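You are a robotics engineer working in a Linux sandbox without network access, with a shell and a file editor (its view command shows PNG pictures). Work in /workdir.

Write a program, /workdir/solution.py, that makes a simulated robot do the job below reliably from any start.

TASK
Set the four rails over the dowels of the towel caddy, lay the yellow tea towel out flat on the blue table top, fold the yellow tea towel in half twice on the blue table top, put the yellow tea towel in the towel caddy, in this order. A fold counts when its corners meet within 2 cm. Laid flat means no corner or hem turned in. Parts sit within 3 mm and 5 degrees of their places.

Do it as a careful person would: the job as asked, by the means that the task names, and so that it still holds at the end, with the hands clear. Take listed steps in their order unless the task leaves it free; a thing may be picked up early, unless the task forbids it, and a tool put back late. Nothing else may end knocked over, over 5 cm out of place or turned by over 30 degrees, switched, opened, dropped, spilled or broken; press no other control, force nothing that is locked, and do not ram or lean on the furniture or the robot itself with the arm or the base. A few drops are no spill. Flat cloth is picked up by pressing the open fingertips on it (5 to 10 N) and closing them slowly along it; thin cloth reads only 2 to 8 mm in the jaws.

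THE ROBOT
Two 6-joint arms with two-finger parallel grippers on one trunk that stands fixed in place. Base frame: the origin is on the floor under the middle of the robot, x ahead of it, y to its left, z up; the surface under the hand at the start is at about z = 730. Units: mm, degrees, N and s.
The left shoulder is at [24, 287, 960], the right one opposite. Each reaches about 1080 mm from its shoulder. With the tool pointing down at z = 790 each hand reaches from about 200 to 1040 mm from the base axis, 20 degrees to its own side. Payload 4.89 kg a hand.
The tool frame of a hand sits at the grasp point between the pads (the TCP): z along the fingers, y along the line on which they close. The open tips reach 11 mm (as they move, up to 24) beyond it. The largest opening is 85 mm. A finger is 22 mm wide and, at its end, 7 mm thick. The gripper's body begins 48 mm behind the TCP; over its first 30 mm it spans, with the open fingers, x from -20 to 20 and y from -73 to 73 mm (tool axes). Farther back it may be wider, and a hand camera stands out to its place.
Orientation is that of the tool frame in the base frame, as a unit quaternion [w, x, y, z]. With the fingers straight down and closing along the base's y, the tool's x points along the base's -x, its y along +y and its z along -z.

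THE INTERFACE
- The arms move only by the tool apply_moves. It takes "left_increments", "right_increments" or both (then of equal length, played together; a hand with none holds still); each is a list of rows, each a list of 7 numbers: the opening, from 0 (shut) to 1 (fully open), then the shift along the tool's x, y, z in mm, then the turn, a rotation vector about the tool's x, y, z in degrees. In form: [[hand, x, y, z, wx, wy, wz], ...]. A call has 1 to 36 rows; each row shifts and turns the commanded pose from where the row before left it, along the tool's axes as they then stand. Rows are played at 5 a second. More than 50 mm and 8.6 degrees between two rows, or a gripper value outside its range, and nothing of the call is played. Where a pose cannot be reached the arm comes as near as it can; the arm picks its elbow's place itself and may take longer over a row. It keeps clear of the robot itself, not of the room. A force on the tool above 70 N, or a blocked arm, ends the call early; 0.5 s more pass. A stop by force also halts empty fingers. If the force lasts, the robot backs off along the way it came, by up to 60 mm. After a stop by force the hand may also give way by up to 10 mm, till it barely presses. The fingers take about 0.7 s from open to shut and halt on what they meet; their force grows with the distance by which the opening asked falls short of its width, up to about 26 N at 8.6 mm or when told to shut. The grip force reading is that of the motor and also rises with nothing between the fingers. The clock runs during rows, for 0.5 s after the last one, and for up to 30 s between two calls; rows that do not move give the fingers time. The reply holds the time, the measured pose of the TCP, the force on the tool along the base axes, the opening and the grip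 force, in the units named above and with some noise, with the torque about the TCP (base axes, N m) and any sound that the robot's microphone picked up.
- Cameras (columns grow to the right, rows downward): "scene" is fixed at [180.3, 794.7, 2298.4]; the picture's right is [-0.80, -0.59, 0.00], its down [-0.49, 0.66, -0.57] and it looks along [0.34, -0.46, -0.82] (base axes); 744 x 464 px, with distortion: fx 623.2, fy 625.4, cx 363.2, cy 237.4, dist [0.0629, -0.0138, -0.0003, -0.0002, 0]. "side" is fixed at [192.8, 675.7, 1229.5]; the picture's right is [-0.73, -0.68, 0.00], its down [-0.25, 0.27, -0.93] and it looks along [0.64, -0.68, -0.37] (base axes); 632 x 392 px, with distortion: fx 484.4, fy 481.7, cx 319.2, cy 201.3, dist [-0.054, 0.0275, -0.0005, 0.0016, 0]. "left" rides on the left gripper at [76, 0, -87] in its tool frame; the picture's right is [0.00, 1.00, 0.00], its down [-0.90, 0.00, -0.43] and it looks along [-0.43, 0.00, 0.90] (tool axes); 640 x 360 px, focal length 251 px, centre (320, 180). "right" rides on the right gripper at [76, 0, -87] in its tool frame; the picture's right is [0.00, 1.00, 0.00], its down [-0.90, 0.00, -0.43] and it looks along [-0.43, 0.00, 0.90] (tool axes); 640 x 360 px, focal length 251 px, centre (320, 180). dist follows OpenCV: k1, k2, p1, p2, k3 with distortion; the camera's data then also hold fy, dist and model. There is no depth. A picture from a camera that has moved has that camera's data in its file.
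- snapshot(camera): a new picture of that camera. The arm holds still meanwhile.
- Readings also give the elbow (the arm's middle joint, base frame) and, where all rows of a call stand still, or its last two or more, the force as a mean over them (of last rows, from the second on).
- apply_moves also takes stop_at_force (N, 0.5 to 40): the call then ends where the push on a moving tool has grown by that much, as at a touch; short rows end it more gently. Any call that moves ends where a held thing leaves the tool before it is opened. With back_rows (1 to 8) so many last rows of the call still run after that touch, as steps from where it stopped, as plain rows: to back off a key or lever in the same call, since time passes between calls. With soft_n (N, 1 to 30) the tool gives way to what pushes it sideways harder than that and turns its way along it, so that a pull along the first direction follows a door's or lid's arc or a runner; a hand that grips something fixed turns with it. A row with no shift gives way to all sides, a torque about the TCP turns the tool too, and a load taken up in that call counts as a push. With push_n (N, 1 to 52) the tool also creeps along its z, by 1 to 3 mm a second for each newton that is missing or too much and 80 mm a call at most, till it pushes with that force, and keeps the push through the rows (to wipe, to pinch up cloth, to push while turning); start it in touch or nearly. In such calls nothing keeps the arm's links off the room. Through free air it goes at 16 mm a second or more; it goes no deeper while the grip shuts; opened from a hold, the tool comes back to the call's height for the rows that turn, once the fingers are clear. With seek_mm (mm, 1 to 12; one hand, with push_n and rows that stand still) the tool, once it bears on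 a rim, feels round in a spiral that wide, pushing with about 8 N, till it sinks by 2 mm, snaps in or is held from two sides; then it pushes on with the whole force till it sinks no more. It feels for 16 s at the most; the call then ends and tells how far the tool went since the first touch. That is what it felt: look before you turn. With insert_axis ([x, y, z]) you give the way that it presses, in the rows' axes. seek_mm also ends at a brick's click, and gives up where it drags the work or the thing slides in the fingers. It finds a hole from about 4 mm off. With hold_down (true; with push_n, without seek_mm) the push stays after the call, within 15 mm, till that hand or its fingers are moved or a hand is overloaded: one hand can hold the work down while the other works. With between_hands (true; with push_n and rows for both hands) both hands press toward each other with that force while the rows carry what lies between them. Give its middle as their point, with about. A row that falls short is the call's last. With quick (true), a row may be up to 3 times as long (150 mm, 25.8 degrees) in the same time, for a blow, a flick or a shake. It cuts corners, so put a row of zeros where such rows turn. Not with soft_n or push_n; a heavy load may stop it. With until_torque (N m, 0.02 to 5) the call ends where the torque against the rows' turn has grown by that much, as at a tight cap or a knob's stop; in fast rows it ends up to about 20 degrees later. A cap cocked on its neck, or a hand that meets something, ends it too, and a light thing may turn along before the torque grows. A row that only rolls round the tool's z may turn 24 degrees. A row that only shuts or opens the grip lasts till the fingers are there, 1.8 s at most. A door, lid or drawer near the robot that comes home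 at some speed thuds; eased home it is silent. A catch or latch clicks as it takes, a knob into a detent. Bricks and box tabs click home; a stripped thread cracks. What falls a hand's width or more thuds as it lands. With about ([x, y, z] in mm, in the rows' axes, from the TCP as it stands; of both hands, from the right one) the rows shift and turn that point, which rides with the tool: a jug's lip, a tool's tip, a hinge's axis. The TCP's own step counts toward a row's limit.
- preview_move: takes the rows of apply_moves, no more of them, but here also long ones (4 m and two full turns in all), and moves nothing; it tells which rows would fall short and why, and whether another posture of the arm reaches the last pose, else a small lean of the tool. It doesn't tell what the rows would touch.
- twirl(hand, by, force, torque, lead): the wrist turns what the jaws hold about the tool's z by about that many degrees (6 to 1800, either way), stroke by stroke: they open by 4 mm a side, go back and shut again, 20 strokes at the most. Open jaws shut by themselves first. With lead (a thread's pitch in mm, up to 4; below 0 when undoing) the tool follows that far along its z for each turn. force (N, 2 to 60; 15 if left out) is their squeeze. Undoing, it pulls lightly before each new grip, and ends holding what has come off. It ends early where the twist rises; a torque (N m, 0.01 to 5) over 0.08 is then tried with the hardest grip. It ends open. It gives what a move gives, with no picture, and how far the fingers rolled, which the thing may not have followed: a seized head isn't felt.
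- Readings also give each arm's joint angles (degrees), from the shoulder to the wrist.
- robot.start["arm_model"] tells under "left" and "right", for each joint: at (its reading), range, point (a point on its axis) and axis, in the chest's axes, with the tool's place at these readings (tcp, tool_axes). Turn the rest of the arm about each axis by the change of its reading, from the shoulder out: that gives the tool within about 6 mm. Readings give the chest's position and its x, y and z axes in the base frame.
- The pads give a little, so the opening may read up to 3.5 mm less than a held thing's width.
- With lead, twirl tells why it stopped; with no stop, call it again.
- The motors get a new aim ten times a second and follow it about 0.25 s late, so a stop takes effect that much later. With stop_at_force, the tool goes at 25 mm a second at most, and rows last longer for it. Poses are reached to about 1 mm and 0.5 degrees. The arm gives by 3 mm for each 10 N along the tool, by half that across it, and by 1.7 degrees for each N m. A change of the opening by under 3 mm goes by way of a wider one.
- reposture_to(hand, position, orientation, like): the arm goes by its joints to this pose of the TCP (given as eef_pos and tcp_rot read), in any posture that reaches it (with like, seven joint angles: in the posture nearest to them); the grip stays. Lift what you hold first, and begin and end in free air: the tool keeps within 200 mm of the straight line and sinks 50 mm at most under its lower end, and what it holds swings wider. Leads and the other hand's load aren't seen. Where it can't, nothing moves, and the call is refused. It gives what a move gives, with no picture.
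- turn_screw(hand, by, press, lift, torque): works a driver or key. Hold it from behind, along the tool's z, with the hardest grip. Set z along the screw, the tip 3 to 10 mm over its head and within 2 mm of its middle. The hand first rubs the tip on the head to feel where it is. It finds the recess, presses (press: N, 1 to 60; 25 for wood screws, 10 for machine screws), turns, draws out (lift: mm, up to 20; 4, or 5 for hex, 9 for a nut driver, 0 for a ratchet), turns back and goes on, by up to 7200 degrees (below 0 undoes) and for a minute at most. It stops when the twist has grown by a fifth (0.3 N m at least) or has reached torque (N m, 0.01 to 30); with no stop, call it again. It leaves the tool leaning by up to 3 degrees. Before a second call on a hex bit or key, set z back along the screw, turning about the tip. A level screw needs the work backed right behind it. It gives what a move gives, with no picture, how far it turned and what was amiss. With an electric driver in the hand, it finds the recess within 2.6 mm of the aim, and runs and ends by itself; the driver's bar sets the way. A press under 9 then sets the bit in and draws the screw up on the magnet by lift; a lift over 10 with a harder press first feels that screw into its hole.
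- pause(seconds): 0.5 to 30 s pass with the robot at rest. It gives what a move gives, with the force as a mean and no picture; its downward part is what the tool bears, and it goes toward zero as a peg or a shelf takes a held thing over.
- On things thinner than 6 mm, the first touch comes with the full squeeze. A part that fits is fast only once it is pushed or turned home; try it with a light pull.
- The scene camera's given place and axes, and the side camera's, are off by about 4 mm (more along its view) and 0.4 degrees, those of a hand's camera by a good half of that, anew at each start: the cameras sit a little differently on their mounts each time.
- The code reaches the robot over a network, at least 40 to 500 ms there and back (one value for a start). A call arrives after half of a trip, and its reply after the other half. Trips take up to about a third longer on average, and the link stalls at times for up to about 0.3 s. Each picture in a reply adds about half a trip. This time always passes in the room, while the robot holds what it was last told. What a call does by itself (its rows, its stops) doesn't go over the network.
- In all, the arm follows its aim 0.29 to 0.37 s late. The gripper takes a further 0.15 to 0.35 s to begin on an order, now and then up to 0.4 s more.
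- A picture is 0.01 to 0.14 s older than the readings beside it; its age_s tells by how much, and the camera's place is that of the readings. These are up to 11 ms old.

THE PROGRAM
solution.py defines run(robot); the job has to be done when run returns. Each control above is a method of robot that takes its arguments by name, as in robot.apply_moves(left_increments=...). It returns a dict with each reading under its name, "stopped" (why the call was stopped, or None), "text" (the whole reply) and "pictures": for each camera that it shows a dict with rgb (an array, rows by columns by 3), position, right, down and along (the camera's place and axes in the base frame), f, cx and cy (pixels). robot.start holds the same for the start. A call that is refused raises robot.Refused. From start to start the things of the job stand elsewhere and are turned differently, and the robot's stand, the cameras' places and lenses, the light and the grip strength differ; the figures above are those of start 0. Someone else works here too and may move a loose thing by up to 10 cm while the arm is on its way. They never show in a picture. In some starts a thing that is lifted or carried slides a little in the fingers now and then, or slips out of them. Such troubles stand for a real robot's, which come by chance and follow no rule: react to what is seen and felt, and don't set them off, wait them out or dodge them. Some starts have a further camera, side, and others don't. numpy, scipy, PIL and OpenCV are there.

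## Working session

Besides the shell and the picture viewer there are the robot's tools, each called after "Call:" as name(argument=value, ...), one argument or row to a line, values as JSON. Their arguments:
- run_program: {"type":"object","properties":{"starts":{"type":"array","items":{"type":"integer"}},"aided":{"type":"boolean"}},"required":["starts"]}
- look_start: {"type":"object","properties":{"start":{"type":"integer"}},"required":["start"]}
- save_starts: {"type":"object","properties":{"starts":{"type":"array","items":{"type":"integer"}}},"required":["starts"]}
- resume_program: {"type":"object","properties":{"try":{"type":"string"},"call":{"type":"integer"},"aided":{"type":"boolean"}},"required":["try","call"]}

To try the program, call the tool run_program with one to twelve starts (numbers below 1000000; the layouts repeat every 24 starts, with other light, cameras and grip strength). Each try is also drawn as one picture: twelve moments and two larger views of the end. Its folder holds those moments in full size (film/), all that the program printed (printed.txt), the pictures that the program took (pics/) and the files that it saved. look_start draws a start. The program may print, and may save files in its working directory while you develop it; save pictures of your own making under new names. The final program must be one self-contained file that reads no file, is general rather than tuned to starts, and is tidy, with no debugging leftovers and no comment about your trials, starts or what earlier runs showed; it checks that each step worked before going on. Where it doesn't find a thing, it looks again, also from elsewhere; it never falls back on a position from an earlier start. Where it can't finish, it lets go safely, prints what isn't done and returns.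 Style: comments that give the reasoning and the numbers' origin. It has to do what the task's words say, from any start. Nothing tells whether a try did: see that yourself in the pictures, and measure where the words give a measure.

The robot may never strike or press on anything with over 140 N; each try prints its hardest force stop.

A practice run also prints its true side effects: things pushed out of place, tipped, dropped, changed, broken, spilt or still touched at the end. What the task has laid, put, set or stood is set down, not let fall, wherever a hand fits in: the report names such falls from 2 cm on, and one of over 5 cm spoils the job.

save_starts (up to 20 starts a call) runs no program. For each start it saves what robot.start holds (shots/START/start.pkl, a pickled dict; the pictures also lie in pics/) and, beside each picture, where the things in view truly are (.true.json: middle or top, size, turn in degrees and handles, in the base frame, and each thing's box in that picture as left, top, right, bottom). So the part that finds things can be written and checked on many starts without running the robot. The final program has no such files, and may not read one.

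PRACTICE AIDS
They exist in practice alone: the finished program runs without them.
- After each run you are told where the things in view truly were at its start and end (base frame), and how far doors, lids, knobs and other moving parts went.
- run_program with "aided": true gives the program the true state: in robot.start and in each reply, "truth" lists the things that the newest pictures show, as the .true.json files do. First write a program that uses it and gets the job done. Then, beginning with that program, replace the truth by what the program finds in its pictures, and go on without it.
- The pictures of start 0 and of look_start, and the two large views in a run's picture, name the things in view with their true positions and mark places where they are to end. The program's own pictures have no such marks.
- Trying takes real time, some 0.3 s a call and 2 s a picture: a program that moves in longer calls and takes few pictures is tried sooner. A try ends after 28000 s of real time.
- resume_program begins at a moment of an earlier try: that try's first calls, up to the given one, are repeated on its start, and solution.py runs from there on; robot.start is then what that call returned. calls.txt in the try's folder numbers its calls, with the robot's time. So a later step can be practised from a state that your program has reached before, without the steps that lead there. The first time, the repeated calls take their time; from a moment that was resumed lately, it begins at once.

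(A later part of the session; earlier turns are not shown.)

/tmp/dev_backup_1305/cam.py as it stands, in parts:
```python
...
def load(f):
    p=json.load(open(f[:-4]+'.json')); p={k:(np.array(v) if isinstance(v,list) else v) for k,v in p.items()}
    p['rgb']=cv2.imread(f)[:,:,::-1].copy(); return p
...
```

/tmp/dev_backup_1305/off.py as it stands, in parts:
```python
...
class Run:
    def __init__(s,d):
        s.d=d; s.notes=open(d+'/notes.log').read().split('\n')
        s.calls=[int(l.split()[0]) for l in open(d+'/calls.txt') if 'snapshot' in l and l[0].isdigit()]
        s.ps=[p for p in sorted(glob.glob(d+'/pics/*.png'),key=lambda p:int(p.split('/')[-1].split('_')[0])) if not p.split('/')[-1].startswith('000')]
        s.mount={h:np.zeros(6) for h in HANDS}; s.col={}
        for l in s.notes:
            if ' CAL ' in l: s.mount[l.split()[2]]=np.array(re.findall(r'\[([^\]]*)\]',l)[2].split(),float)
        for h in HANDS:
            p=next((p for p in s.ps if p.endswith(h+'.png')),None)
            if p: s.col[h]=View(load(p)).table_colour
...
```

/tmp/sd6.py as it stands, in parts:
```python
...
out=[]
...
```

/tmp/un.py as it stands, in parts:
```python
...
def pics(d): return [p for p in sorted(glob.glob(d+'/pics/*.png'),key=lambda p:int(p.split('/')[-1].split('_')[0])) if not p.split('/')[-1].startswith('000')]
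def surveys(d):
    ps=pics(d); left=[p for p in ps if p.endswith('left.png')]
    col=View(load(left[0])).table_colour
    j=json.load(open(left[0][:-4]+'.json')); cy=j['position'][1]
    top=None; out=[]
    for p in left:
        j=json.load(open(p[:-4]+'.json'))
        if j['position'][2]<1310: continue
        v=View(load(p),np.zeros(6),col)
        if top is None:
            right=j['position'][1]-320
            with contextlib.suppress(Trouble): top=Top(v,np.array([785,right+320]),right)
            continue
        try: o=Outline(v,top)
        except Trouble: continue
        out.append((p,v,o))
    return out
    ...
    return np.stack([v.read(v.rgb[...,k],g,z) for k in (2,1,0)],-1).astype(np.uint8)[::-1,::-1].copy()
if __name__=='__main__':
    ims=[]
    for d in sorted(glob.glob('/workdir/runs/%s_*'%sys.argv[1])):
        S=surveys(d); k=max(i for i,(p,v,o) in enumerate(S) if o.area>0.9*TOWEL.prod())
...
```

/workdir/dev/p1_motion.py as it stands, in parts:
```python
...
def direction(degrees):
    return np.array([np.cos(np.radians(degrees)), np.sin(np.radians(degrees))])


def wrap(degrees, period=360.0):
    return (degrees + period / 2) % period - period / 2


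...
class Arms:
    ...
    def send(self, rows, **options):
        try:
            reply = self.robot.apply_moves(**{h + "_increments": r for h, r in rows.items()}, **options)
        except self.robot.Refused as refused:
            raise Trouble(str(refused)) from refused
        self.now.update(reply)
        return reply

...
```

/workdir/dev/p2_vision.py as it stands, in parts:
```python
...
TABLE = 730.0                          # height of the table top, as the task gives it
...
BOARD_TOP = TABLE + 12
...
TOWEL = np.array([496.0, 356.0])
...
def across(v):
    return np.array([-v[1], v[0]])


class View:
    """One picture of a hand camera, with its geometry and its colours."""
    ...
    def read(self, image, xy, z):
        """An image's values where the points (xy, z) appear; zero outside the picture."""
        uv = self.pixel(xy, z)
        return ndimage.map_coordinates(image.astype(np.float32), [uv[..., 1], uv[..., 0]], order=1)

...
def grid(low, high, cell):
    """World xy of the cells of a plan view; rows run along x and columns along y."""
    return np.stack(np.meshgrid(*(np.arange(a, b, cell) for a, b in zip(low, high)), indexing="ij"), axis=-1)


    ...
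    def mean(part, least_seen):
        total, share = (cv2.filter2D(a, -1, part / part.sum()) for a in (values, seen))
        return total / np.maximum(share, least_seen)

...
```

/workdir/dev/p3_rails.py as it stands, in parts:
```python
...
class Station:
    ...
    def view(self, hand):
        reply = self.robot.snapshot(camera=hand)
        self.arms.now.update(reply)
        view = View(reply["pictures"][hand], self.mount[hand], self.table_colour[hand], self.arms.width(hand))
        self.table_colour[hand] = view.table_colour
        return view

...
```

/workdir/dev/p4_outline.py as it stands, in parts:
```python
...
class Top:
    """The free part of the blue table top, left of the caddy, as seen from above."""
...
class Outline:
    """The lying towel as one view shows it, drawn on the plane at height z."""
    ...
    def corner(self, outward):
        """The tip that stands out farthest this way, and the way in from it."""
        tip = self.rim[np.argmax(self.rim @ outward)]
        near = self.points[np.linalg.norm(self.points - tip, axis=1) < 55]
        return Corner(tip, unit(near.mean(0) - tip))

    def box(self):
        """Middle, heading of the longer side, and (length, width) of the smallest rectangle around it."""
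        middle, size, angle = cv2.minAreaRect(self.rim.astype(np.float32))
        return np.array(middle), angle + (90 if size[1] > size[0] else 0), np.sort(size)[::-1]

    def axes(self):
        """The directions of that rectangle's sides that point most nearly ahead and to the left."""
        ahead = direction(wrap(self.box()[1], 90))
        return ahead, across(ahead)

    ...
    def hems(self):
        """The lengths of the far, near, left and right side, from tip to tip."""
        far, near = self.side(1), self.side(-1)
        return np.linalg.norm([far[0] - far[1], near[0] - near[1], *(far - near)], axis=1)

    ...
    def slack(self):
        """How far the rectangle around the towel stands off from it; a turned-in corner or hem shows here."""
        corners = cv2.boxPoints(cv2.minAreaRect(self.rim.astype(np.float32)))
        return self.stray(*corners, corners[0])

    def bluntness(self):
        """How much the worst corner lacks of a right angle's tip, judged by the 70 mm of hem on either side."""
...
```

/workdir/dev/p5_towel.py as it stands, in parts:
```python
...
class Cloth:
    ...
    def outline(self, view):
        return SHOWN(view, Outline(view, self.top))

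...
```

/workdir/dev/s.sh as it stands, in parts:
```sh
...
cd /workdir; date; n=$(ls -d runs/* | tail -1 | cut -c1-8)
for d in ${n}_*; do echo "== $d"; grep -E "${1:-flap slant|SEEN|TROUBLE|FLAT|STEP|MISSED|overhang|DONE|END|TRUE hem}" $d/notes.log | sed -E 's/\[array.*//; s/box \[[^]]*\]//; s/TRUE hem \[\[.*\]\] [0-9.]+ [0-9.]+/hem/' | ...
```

View /tmp/m.jpg

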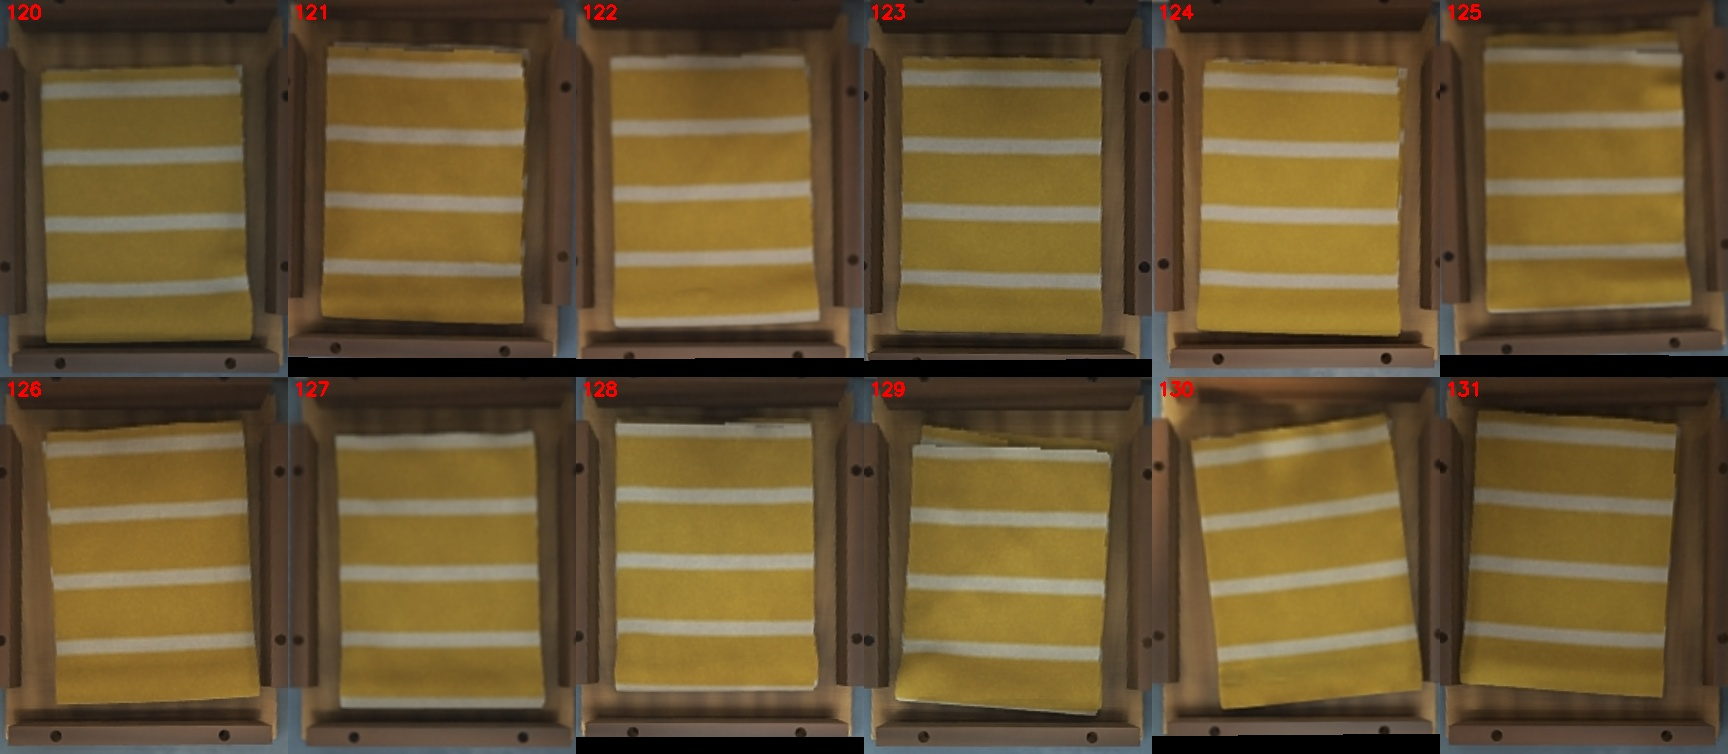

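```bash
cd /workdir; cat > /tmp/gd.py <<'EOF'
src=open('/tmp/un.py').read().split("if __name__")[0]; exec(src)
def tru(l):
    try: return np.array(json.loads(re.search(r'\[\[.*\]\]',l)[0]),float)
    except Exception: return None
cl=lambda l:int(l[1:l.index(']')])
data=[]
for d in sorted(sum([glob.glob('/workdir/runs/%s_*'%a) for a in '055 058 062 064'.split()],[])):
    r=Run(d); L=r.notes
    for i,l in enumerate(L):
        if 'STOWED' not in l: continue
        by=[x for x in L[:i] if 'byrails [' in x][-1]; cad=np.array(re.findall(r'\[([^\]]*)\]',by)[1].split(),float)
        j=max(k for k in range(i) if 'STEP stow' in L[k])
        data.append((d[14:17]+'_'+d[23:],r.view(cl(L[i-2])),cad,tru(L[i-1]),tru(L[j-1]),r.view(cl(L[j]))))
T={120:([782,-125,0],[[889,-207,748],[895,-211,743],[891,-210,747],[892,-205,747]]),121:([784,-19,-1],[[893,-106,750],[898,-114,743],[901,-113,744],[893,-107,748]]),
122:([786,-25,0],[[907,-107,744],[896,-107,746],[899,-106,753],[906,-113,743]]),123:([785,-28,0],[[901,-113,747],[902,-114,745],[903,-112,743],[898,-112,749]]),
124:([786,-127,0],[[892,-213,749],[895,-223,743],[894,-218,745],[895,-215,746]]),125:([786,-13,2],[[916,-97,744],[891,-99,747],[893,-101,749],[915,-98,743]]),
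126:([784,-125,0],[[907,-214,748],[908,-211,747],[906,-212,745],[912,-216,750]]),127:([785,-126,0],[[903,-213,743],[900,-209,752],[903,-208,751],[901,-212,747]]),
128:([786,-26,0],[[918,-105,743],[908,-109,747],[911,-110,746],[916,-111,743]]),129:([785,-126,0],[[886,-219,745],[884,-218,746],[888,-216,748],[898,-222,743]]),
130:([785,-26,0],[[910,-104,751],[911,-106,745],[912,-109,743],[913,-101,753]]),131:([784,-226,0],[[906,-309,748],[905,-314,743],[905,-311,745],[905,-309,746]])}
for n,(cad,C) in T.items():
    ps=pics('/workdir/runs/066_start%d'%n); k=max(i for i,p in enumerate(ps) if p.endswith('left.png'))
    col=View(load([p for p in ps if p.endswith('right.png')][0])).table_colour
    data.append(('066_%d'%n,View(load(ps[k+1]),np.zeros(6),col),np.array(cad,float),np.array(C,float),None,None))
pickle.dump(data,open('/tmp/stows.pkl','wb'))
for n,v,cad,C,B,_ in data:
    g=lambda C: -1 if C is None else round(max(np.linalg.norm(a-b) for a in C for b in C))
    if g(C)>16: print(n,g(C),'before',g(B),(C-[C[:,0].max(),C[:,1].min(),742]).astype(int).tolist(), None if B is None else (B-[B[:,0].min(),B[:,1].min(),730]).astype(int).tolist())
EOF
python3 /tmp/gd.py
```

```text
055_61 17 before 13 [[0, 0, 3], [-17, 1, 5], [-13, 0, 10], [0, 1, 1]] [[0, 0, 5], [13, 1, 3], [4, 1, 1], [4, 3, 10]]
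055_66 113 before 28 [[-62, 95, 1], [-6, 2, 14], [-1, 2, 3], [0, 0, 1]] [[27, 0, 10], [4, 6, 1], [0, 6, 5], [3, 5, 9]]
055_79 34 before 31 [[-6, 18, 3], [-30, 0, 1], [-25, 7, 8], [0, 17, 1]] [[5, 19, 1], [24, 0, 5], [12, 9, 1], [0, 20, 5]]
058_66 18 before 13 [[0, 0, 2], [-16, 7, 4], [-12, 8, 9], [0, 2, 1]] [[0, 0, 4], [11, 7, 3], [1, 7, 1], [2, 2, 7]]
058_80 26 before 22 [[0, 0, 3], [-22, 0, 11], [-22, 4, 15], [0, 0, 1]] [[0, 0, 4], [22, 0, 3], [13, 3, 1], [3, 3, 6]]
058_82 19 before 24 [[0, 5, 4], [-16, 14, 10], [-13, 16, 12], [-11, 0, 8]] [[0, 2, 23], [12, 1, 4], [3, 3, 1], [1, 0, 25]]
058_92 19 before 8 [[-8, 13, 12], [0, 0, 1], [-2, 2, 3], [-11, 6, 4]] [[3, 6, 1], [2, 0, 6], [0, 1, 4], [5, 5, 3]]
062_100 23 before 21 [[-1, 4, 2], [-21, 0, 3], [-17, 3, 8], [0, 8, 1]] [[0, 4, 1], [19, 0, 5], [6, 3, 1], [0, 9, 8]]
062_104 25 before 20 [[0, 4, 4], [-24, 12, 5], [-23, 12, 7], [-7, 0, 1]] [[0, 0, 1], [19, 7, 3], [13, 7, 1], [8, 3, 11]]
062_106 20 before 14 [[0, 2, 3], [-12, 13, 4], [-8, 15, 11], [0, 0, 1]] [[0, 1, 4], [10, 11, 3], [0, 8, 1], [2, 0, 6]]
062_109 20 before 18 [[-1, 0, 3], [-20, 1, 4], [-17, 2, 7], [0, 0, 1]] [[0, 1, 1], [18, 0, 3], [10, 2, 1], [1, 3, 6]]
064_119 232 before 27 [[0, 0, 1], [-126, 194, 23], [-1, 6, 11], [-1, 1, 4]] [[7, 0, 10], [0, 25, 1], [2, 4, 4], [4, 2, 5]]
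066_125 25 before -1 [[0, 4, 2], [-25, 2, 5], [-23, 0, 7], [-1, 3, 1]] None
```

```bash
cd /workdir; cat > /tmp/gd2.py <<'EOF'
exec(open('/workdir/dev/off.py').read()); import pickle
data=pickle.load(open('/tmp/stows.pkl','rb'))
g=lambda C: -1 if C is None else round(max(np.linalg.norm(a-b) for a in C for b in C))
def signed(C):
    a,b=C[[0,3]],C[[1,2]]
    if a[:,2].mean()>b[:,2].mean(): a,b=b,a
    return a[:,0].max()-b[:,0].min(), a[:,0].mean()-b[:,0].mean()
def measure(v,cad):
    al=direction(cad[2]); plan=cad[:2]+grid((-150,-110),(146,111),0.5)@np.array([al,across(al)])
    z=BOARD_TOP+6
    Y=v.read(v.yellowness,plan,z); Rd=v.read(v.redness,plan,z); Li=v.read(v.light,plan,z)
    pure=ndimage.gaussian_filter(Y-Rd,2)
    col=np.median(pure[150:450],0); lev=np.median(col[150:290]); ok=np.flatnonzero(col>0.7*lev); r=ok[0]
    band=np.s_[r+24:r+64]
    y=ndimage.gaussian_filter1d(Y[:,band].mean(1),1); p=pure[:,band].mean(1); li=ndimage.gaussian_filter1d(Li[:,band].mean(1),1)
    return y,p,li
rows=[]
im=np.full((55*0+len(data)*22,900,3),255,np.uint8)
order=sorted(range(len(data)),key=lambda i:signed(data[i][3])[0] if data[i][3] is not None else 0)
for k,i in enumerate(order):
    n,v,cad,C,B,_=data[i]
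    al=direction(cad[2]); plan=cad[:2]+grid((-150,-110),(146,111),0.5)@np.array([al,across(al)]); z=BOARD_TOP+6
    pure=ndimage.gaussian_filter(v.read(v.yellowness-v.redness,plan,z),2)
    col=np.median(pure[150:450],0); lev=np.median(col[150:290]); r=np.flatnonzero(col>0.7*lev)[0]
    rgb=np.stack([v.read(v.rgb[...,c],plan,z) for c in (2,1,0)],-1)[:,r+24:r+64:2]
    im[k*22:k*22+20,:rgb.shape[0]]=np.clip(rgb.transpose(1,0,2)*190/np.percentile(rgb,95),0,255)
    cv2.putText(im,'%s gap %d max %d mean %d'%(n,g(C),*signed(C)),(600,k*22+15),0,0.45,(0,0,0),1)
cv2.imwrite('/tmp/m.png',im)
for n,v,cad,C,B,_ in data:
    if n[:3]=='064' and B is not None:
        a,b=[0,3],[1,2]
        if C[a,2].mean()>C[b,2].mean(): a,b=b,a
        print(n,'table',round(B[b,0].mean()-B[a,0].mean(),1),'caddy',round(C[a,0].mean()-C[b,0].mean(),1))
EOF
python3 /tmp/gd2.py
```

```text
064_103 table -4.5 caddy 2.0
064_104 table -4.5 caddy -2.5
064_110 table 0.0 caddy 3.0
064_111 table -5.0 caddy 2.0
064_112 table -5.0 caddy 0.5
064_113 table 2.5 caddy 8.0
064_114 table -3.0 caddy -0.5
064_115 table 0.0 caddy 9.0
064_116 table -5.5 caddy 1.0
064_117 table 0.0 caddy 7.0
064_119 table -4.5 caddy 63.0
```

View /tmp/m.png

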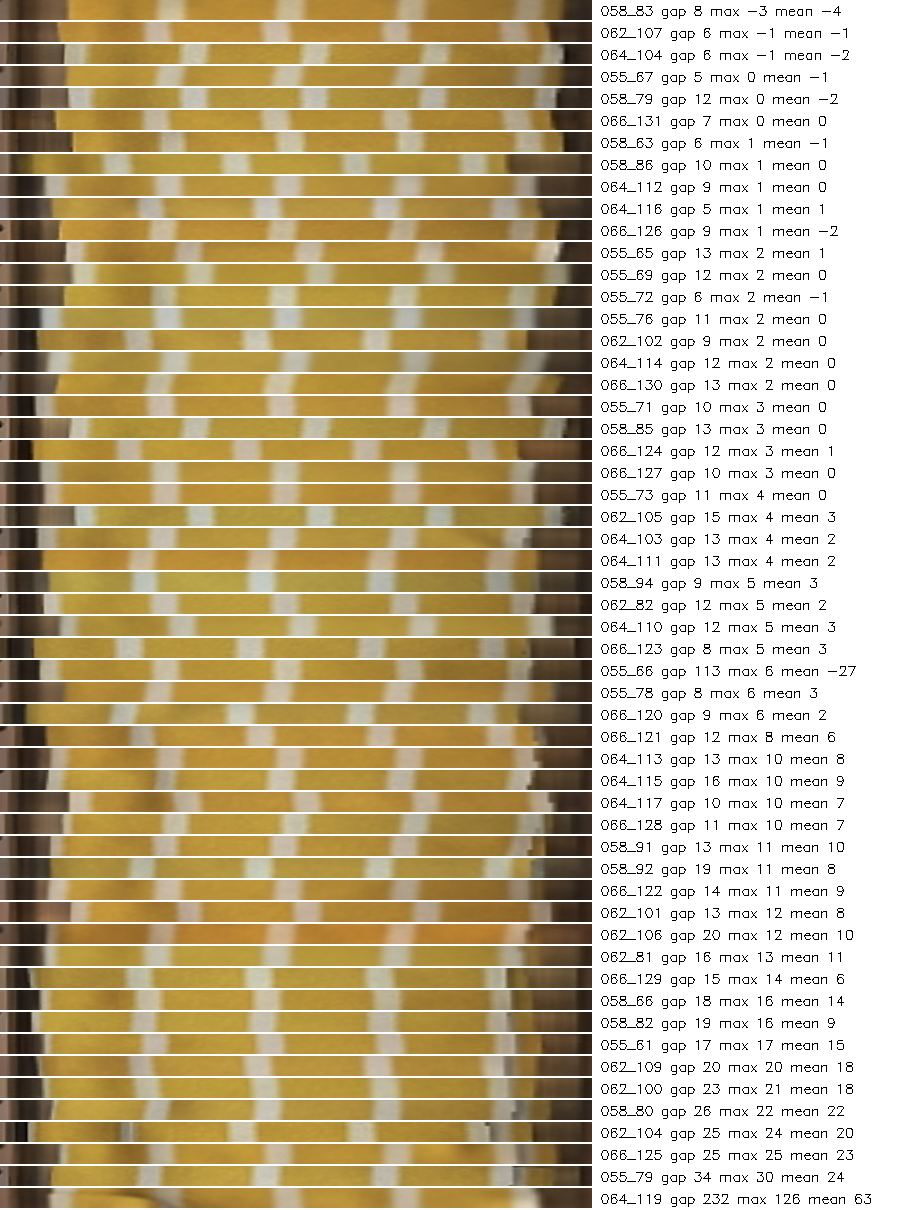

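```bash
cd /workdir; cat > /tmp/gd3.py <<'EOF'
src=open('/tmp/un.py').read().split("if __name__")[0]; exec(src)
cl=lambda l:int(l[1:l.index(']')])
data=pickle.load(open('/tmp/stows.pkl','rb')); out=[]; seen=collections.Counter()
for n,v,cad,C,B,_ in data:
    d='/workdir/runs/%s_start%s'%tuple(n.split('_'))
    S=surveys(d); k=max(i for i,(p,vv,o) in enumerate(S) if 0.4<o.area/TOWEL.prod()<0.6 and abs(wrap(o.box()[1],180))<13)
    ps=pics(d); tops=[p for p in ps if p.endswith('left.png')]
    p,sv,so=S[k]
    # stowed outline
    j=[json.load(open(q[:-4]+'.json')) for q in tops]; q=next(q for q,jj in zip(tops,j) if jj['position'][2]>1310)
    col=View(load(tops[0])).table_colour; top=None
    for q,jj in zip(tops,j):
        if jj['position'][2]>1310 and top is None:
            right=jj['position'][1]-320
            with contextlib.suppress(Trouble): top=Top(View(load(q),np.zeros(6),col),np.array([785,right+320]),right)
    out.append((n,v,cad,C,sv,so,Outline(v,top,BOARD_TOP+8)))
pickle.dump(out,open('/tmp/stows2.pkl','wb'))
EOF
time python3 /tmp/gd3.py; python3 - <<'EOF'
src=open('/tmp/un.py').read().split("if __name__")[0]; exec(src)
d='/workdir/runs/066_start130'
print([(p.split('/')[-1][:3],*o.box()[0].round().astype(int).tolist(),round(o.box()[1]),*o.box()[2].round().astype(int).tolist()) for p,v,o in surveys(d)])
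EOF
```

```text
[('166', 847, 410, 152, 233, 227), ('232', 747, 406, 91, 499, 362), ('242', 775, 385, 89, 498, 361), ('263', 724, 387, 90, 498, 302), ('273', 775, 387, 89, 504, 360), ('294', 722, 389, 90, 498, 300), ('303', 773, 387, 89, 500, 363), ('324', 724, 388, 90, 501, 302), ('334', 775, 386, 89, 501, 359), ('401', 735, 371, 94, 497, 359), ('410', 772, 386, 89, 503, 359), ('430', 726, 393, 89, 501, 316), ('440', 775, 391, 88, 500, 362), ('460', 699, 390, 90, 513, 197), ('469', 840, 280, 1, 512, 198), ('496', 810, 283, 1, 481, 198), ('498', 811, 283, 1, 480, 199), ('651', 740, 388, 91, 509, 356), ('661', 774, 374, 89, 499, 357), ('680', 723, 388, 90, 500, 299), ('690', 771, 388, 90, 500, 361), ('716', 751, 383, 90, 507, 333), ('736', 721, 391, 90, 496, 299), ('745', 772, 385, 89, 503, 359), ('814', 752, 370, 93, 499, 356), ('823', 777, 385, 90, 499, 352), ('843', 725, 386, 92, 500, 320), ('852', 770, 386, 90, 499, 361), ('872', 724, 394, 90, 498, 302), ('881', 773, 388, 89, 501, 363), ('900', 704, 389, 90, 504, 186), ('910', 840, 285, 1, 501, 185), ('931', 735, 285, 3, 251, 186), ('943', 726, 244, 179, 252, 191), ('945', 725, 244, 179, 251, 192), ('950', 725, 245, 179, 252, 189)]
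real	1m47.829s
user	1m41.663s
sys	0m5.720s
```

```bash
cd /workdir; cat > /tmp/fl.py <<'EOF'
src=open('/tmp/un.py').read().split("if __name__")[0]; exec(src)
d='/workdir/runs/066_start130'; ims=[]
for p,v,o in surveys(d):
    if o.area>0.93*TOWEL.prod() or p.split('/')[-1][:3] in ('460','469','496'):
        print(p.split('/')[-1][:3],o.box()[2].round(),o.hems().round(),round(o.slack(),1),round(o.bluntness(),1),round(o.rim[:,0].min()))
        if p.split('/')[-1][:3] in ('242','273','303','334','460','469'):
            im=np.stack([v.read(v.rgb[...,k],o.plan,TABLE+3) for k in (2,1,0)],-1).astype(np.uint8); im[o.mask&~ndimage.binary_erosion(o.mask)]=(0,0,255)
            ims.append(im[::-1,::-1][:,100:520].copy())
cv2.imwrite('/tmp/m.jpg',np.vstack([np.hstack(ims[:3]),np.hstack(ims[3:6])]))
EOF
python3 /tmp/fl.py; ls runs/066_start130/pics | grep png | sort -n | awk -F_ '$1>=460 && $1<=500' | tr '\n' ' '; grep -n "" runs/066_start130/calls.txt | sed -n '1,2p'; awk '$1>=415 && $1<=450' runs/066_start130/calls.txt | tr '\n' ';' | sed 's/apply_moves/m/g'
```

```text
232 [499. 362.] [380. 498. 356. 348.] 63.0 38.2 566
242 [498. 361.] [386. 495. 359. 330.] 62.6 40.7 596
273 [504. 360.] [477. 485. 353. 341.] 16.9 14.8 593
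303 [500. 363.] [482. 492. 357. 336.] 17.8 11.8 593
334 [501. 359.] [485. 492. 348. 338.] 18.0 11.9 595
401 [497. 359.] [475. 477. 324. 350.] 37.9 12.7 565
410 [503. 359.] [477. 494. 350. 338.] 20.3 14.0 592
440 [500. 362.] [488. 492. 347. 341.] 15.7 11.6 592
460 [513. 197.] [503. 494. 176. 197.] 21.4 10.6 601
469 [512. 198.] [161. 190. 495. 500.] 19.2 12.4 584
496 [481. 198.] [162. 180. 470. 472.] 22.2 12.6 569
651 [509. 356.] [464. 479. 330. 348.] 36.5 25.1 563
690 [500. 361.] [468. 489. 354. 350.] 15.0 11.7 592
745 [503. 359.] [484. 491. 356. 324.] 28.4 6.1 593
814 [499. 356.] [482. 491. 326. 343.] 22.6 9.4 574
823 [499. 352.] [461. 491. 332. 344.] 22.3 15.9 601
852 [499. 361.] [464. 488. 353. 350.] 18.5 11.7 590
881 [501. 363.] [467. 488. 357. 353.] 16.8 11.5 592
460_left.png 469_left.png 475_left.png 492_right.png 496_left.png 498_left.png 1:1 0.9 s apply_moves
2:2 3.2 s apply_moves
415 933.6 s m;416 937.7 s m;417 941.0 s m;418 941.1 s snapshot;419 944.3 s m;420 947.0 s m;421 948.5 s m;422 950.0 s m;423 951.5 s m;424 951.6 s snapshot;425 956.2 s m;426 957.7 s m;427 960.6 s m;428 963.3 s m;429 966.0 s m;430 969.5 s m;431 970.4 s m;432 971.7 s m;433 972.8 s m;434 973.7 s m;435 975.5 s m;436 977.2 s m;437 978.1 s m;438 981.4 s m;439 984.5 s m;440 984.6 s snapshot;441 985.7 s m;442 988.4 s m;443 990.5 s m;444 990.6 s snapshot;445 991.9 s m;446 992.0 s snapshot;447 995.0 s m;448 996.1 s m;449 999.1 s m;450 1006.4 s m;
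```

View /tmp/m.jpg

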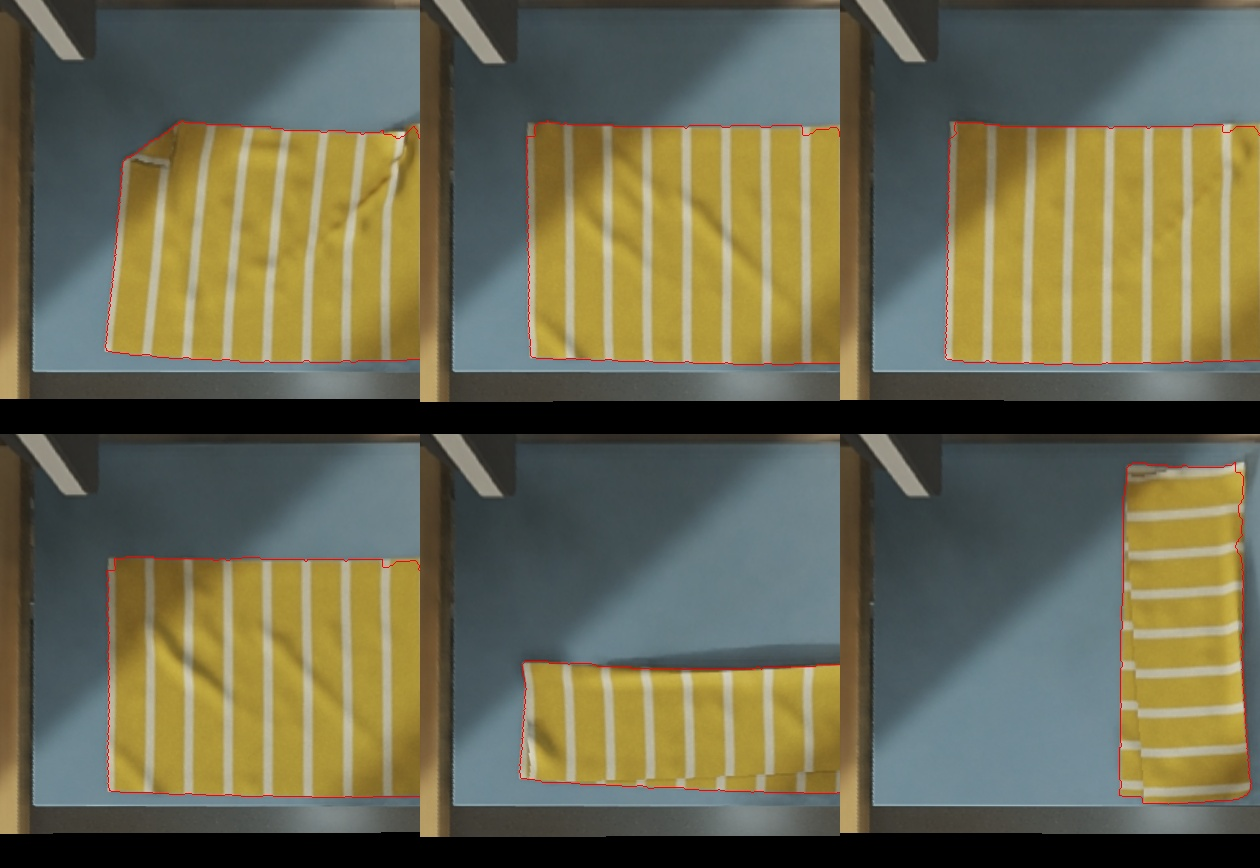

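```bash
cd /workdir; cat > /tmp/gd4.py <<'EOF'
exec(open('/workdir/dev/off.py').read()); import pickle
def tru(l):
    try: return np.array(json.loads(re.search(r'\[\[.*\]\]',l)[0]),float)
    except Exception: return None
S=[];P=[]
for d in sorted(sum([glob.glob('/workdir/runs/%s_*'%a) for a in '051 053 054 055 056 057 058 062 064'.split()],[])):
    try: L=open(d+'/notes.log').read().split('\n')
    except Exception: continue
    st=None
    for i,l in enumerate(L):
        if 'STEP' in l or 'TROUBLE' in l or 'FLAT' in l: st=l
        m=re.search(r'SEEN box \[.*?\] (-?[\d.]+) \[ *([\d.]+) +([\d.]+)',l)
        if not m or not st or 'STEP' not in st: continue
        C=tru(L[i+1]); 
        if C is None: continue
        ln,w=float(m[2]),float(m[3])
        if 'first_fold' in st and w<215:
            S.append((int(w),int(ln),int(min(max(np.linalg.norm(C[0]-C[3]),np.linalg.norm(C[1]-C[2])),max(np.linalg.norm(C[0]-C[1]),np.linalg.norm(C[3]-C[2]))))))
        if 'second_fold' in st and ln<300:
            P.append((int(w),int(ln),int(max(np.linalg.norm(a-b) for a in C for b in C))))
for X in (S,P):
    for k in (0,1):
        by=collections.defaultdict(list)
        for x in X: by[x[k]//2*2].append(x[2])
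        print(' | '.join('%d: n%d med%d max%d'%(w,len(g),np.median(g),max(g)) for w,g in sorted(by.items())))
    print([x for x in X if x[2]>19]); print()
EOF
python3 /tmp/gd4.py
cat > /tmp/gd5.py <<'EOF'
exec(open('/workdir/dev/off.py').read()); import pickle
data=pickle.load(open('/tmp/stows2.pkl','rb'))
g=lambda C: -1 if C is None else round(max(np.linalg.norm(a-b) for a in C for b in C))
def signed(C):
    a,b=C[[0,3]],C[[1,2]]
    if a[:,2].mean()>b[:,2].mean(): a,b=b,a
    return int(a[:,0].max()-b[:,0].min())
def lead(view,outline,ahead,side,z):
    tip=outline.corner(ahead+side*across(ahead)).tip
    plan=tip+grid((-125,8),(30,33),1.0)@np.array([ahead,-side*across(ahead)])
    yellow=ndimage.gaussian_filter1d(view.read(view.yellowness-view.redness,plan,z).mean(1),1)
    stripes=ndimage.gaussian_filter1d(view.read(view.yellowness,plan,z).mean(1),4)
    end=np.flatnonzero(yellow>0.62*np.percentile(yellow[:115],65))[-1]
    lo=max(end-105,0)
    return end-lo-np.argmin(stripes[lo:end-42])
rows=[]
for n,v,cad,C,sv,so,o in data:
    a=so.axes()[0]
    rows.append((signed(C),g(C),n,lead(sv,so,a,1,TABLE+3),lead(sv,so,-a,1,TABLE+3),lead(v,o,direction(cad[2]),-1,BOARD_TOP+5)))
for r in sorted(rows,key=lambda r:(r[3]>r[4],r[0])): print(*r,end=' ; ')
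EOF
python3 /tmp/gd5.py
```

```text
180: n1 med10 max10 | 182: n12 med9 max14 | 184: n45 med10 max22 | 186: n41 med10 max23 | 188: n11 med8 max13 | 190: n4 med11 max16 | 192: n3 med10 max10 | 194: n1 med4 max4 | 200: n1 med46 max46
490: n1 med10 max10 | 494: n2 med5 max7 | 496: n8 med7 max16 | 498: n15 med10 max14 | 500: n36 med7 max15 | 502: n18 med10 max20 | 504: n18 med11 max23 | 506: n15 med11 max22 | 508: n3 med15 max16 | 510: n1 med13 max13 | 512: n1 med10 max10 | 514: n1 med46 max46
[(200, 514, 46), (185, 504, 20), (185, 502, 20), (186, 504, 23), (184, 506, 22)]

182: n1 med13 max13 | 184: n12 med11 max18 | 186: n30 med13 max31 | 188: n33 med13 max27 | 190: n14 med15 max28 | 192: n7 med14 max34 | 194: n1 med20 max20 | 196: n3 med31 max31 | 198: n1 med234 max234
246: n1 med234 max234 | 248: n7 med14 max18 | 250: n20 med12 max28 | 252: n31 med11 max27 | 254: n27 med14 max31 | 256: n15 med14 max34 | 258: n1 med12 max12
[(191, 251, 24), (189, 252, 24), (192, 256, 34), (199, 246, 234), (186, 254, 29), (191, 251, 28), (196, 254, 31), (196, 256, 31), (186, 252, 22), (190, 257, 22), (187, 254, 31), (193, 257, 24), (186, 255, 21), (190, 255, 21), (189, 255, 20), (194, 257, 20), (189, 254, 21), (191, 253, 22), (189, 257, 26), (189, 252, 27)]

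-3 8 058_83 46 50 73 ; -1 6 062_107 49 50 75 ; -1 6 064_104 50 73 50 ; 0 5 055_67 51 105 74 ; 0 12 058_79 49 71 48 ; 0 7 066_131 47 49 78 ; 1 6 058_63 50 50 77 ; 1 10 058_86 47 104 76 ; 1 5 064_116 48 51 76 ; 1 9 066_126 48 105 76 ; 2 12 055_69 49 72 49 ; 2 6 055_72 47 49 74 ; 2 9 062_102 48 105 76 ; 2 12 064_114 50 70 48 ; 2 13 066_130 48 49 76 ; 3 10 055_71 48 71 51 ; 3 12 066_124 48 100 75 ; 4 15 062_105 48 71 49 ; 4 13 064_103 49 72 48 ; 4 13 064_111 48 49 77 ; 5 9 058_94 48 49 73 ; 5 12 064_110 48 70 49 ; 5 8 066_123 47 105 75 ; 6 113 055_66 47 71 47 ; 6 8 055_78 49 104 73 ; 6 9 066_120 49 50 80 ; 10 13 064_113 48 71 50 ; 11 13 058_91 49 73 50 ; 11 19 058_92 49 49 74 ; 12 20 062_106 48 71 50 ; 13 16 062_81 44 69 49 ; 16 19 058_82 45 69 72 ; 20 20 062_109 47 71 77 ; 21 23 062_100 49 70 73 ; 22 26 058_80 49 71 78 ; 24 25 062_104 49 71 83 ; 25 25 066_125 47 71 76 ; 126 232 064_119 48 72 51 ; 1 9 064_112 104 71 50 ; 2 13 055_65 104 70 51 ; 2 11 055_76 105 70 50 ; 3 13 058_85 105 70 50 ; 3 10 066_127 105 69 50 ; 4 11 055_73 105 72 50 ; 5 12 062_82 105 70 51 ; 8 12 066_121 48 47 74 ; 10 16 064_115 105 68 51 ; 10 10 064_117 105 72 49 ; 10 11 066_128 105 69 48 ; 11 14 066_122 105 71 105 ; 12 13 062_101 105 69 50 ; 14 15 066_129 105 69 68 ; 16 18 058_66 105 70 68 ; 17 17 055_61 103 70 73 ; 30 34 055_79 105 70 82 ; 
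```

```bash
cd /workdir; cat > /tmp/gd6.py <<'EOF'
exec(open('/workdir/dev/off.py').read()); import pickle
data=pickle.load(open('/tmp/stows2.pkl','rb'))
def tru(l):
    try: return np.array(json.loads(re.search(r'\[\[.*\]\]',l)[0]),float)
    except Exception: return None
g=lambda C: -1 if C is None else round(max(np.linalg.norm(a-b) for a in C for b in C))
def hem_depth(view, outline, outward, side, z):
    tip = outline.corner(outward + side * across(outward)).tip
    plan = tip + grid((-125, 8), (30, 33), 1.0) @ np.array([outward, -side * across(outward)])
    yellow = ndimage.gaussian_filter1d(view.read(view.yellowness - view.redness, plan, z).mean(1), 1)
    stripes = ndimage.gaussian_filter1d(view.read(view.yellowness, plan, z).mean(1), 4)
    end = np.flatnonzero(yellow >= 0.62 * np.percentile(yellow[:115], 65))[-1]
    depths = np.arange(38, 96)
    return depths[np.argmin(stripes[np.maximum(end - depths, 0)])]
R=collections.defaultdict(list); A=[]
for n,v,cad,C,sv,so,o in data:
    a=so.axes()[0]; near=[hem_depth(sv,so,-a,s,TABLE+3) for s in (1,-1)]; c=hem_depth(v,o,direction(cad[2]),-1,BOARD_TOP+5)
    A.append((near[0]>61,g(C),int(c),*map(int,near)))
    if n[:3]=='066': continue
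    L=open('/workdir/runs/%s_start%s/notes.log'%tuple(n.split('_'))).read().split('\n')
    i=max(k for k,l in enumerate(L) if 'STEP second_fold' in l); S=L[i:i+14]
    k=max(k for k,l in enumerate(S) if re.search(r' far \[ ?\d',l)); far=np.array(re.findall(r'\[([^\]]*)\]',S[k])[1].split(),float); T=tru(S[k+1])
    E=next((tru(l) for l in S if 'TRUE edge' in l),None); F=next((tru(l) for l in S[k+2:] if 'TRUE  ' in l),None)
    if T is None or E is None or F is None: continue
    low=T[:,2]<760; held=~low
    if low.sum()!=2: continue
    R[bool(near[0]>61)].append([far[0]-T[low,0].mean(), np.hypot(585-E[held,0],np.maximum(732-E[held,2],0)).mean(), T[held,2].mean(), F[held,0].mean()-far[0],F[low,0].mean()-T[low,0].mean(), F[held,0].mean()-F[low,0].mean()])
for k,r in R.items(): print('white far' if k else 'yellow far',len(r),'farerr overhang heldz landed moved gap',np.mean(r,0).round(1),np.std(r,0).round(1))
for t in (True,False): print([a[1:] for a in sorted(A) if a[0]==t])
EOF
python3 /tmp/gd6.py
```

```text
white far 31 farerr overhang heldz landed moved gap [  4.   25.5 834.1   5.3   7.4   1.9] [ 2.2  3.5  4.  14.5 11.3  7.3]
yellow far 12 farerr overhang heldz landed moved gap [  0.7  26.2 832.7   2.9   7.   -3.5] [ 0.8  2.1  2.6 15.8 13.   3.5]
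[(6, 50, 73, 77), (9, 50, 71, 75), (10, 49, 72, 73), (10, 50, 69, 78), (10, 51, 71, 77), (11, 48, 69, 80), (11, 50, 70, 75), (11, 50, 72, 79), (12, 48, 70, 73), (12, 48, 71, 72), (12, 49, 70, 77), (12, 49, 72, 76), (12, 51, 70, 80), (13, 48, 72, 79), (13, 50, 69, 72), (13, 50, 70, 78), (13, 50, 71, 72), (13, 50, 73, 74), (13, 51, 70, 75), (14, 48, 71, 74), (15, 49, 71, 72), (15, 68, 69, 73), (16, 49, 69, 72), (16, 51, 68, 72), (17, 73, 70, 72), (18, 68, 70, 72), (19, 72, 69, 71), (20, 50, 71, 73), (20, 77, 71, 72), (23, 73, 70, 73), (25, 76, 71, 73), (25, 83, 71, 73), (26, 78, 71, 74), (34, 82, 70, 73), (113, 47, 71, 80), (232, 51, 72, 73)]
[(5, 74, 48, 50), (5, 76, 51, 50), (6, 74, 49, 50), (6, 75, 50, 50), (6, 77, 50, 50), (7, 78, 49, 50), (8, 73, 49, 49), (8, 73, 50, 49), (8, 75, 47, 49), (9, 73, 49, 50), (9, 76, 47, 51), (9, 76, 48, 50), (9, 80, 50, 50), (10, 76, 47, 49), (12, 74, 47, 51), (12, 75, 46, 49), (13, 76, 49, 50), (13, 77, 49, 50), (19, 74, 49, 50)]
```

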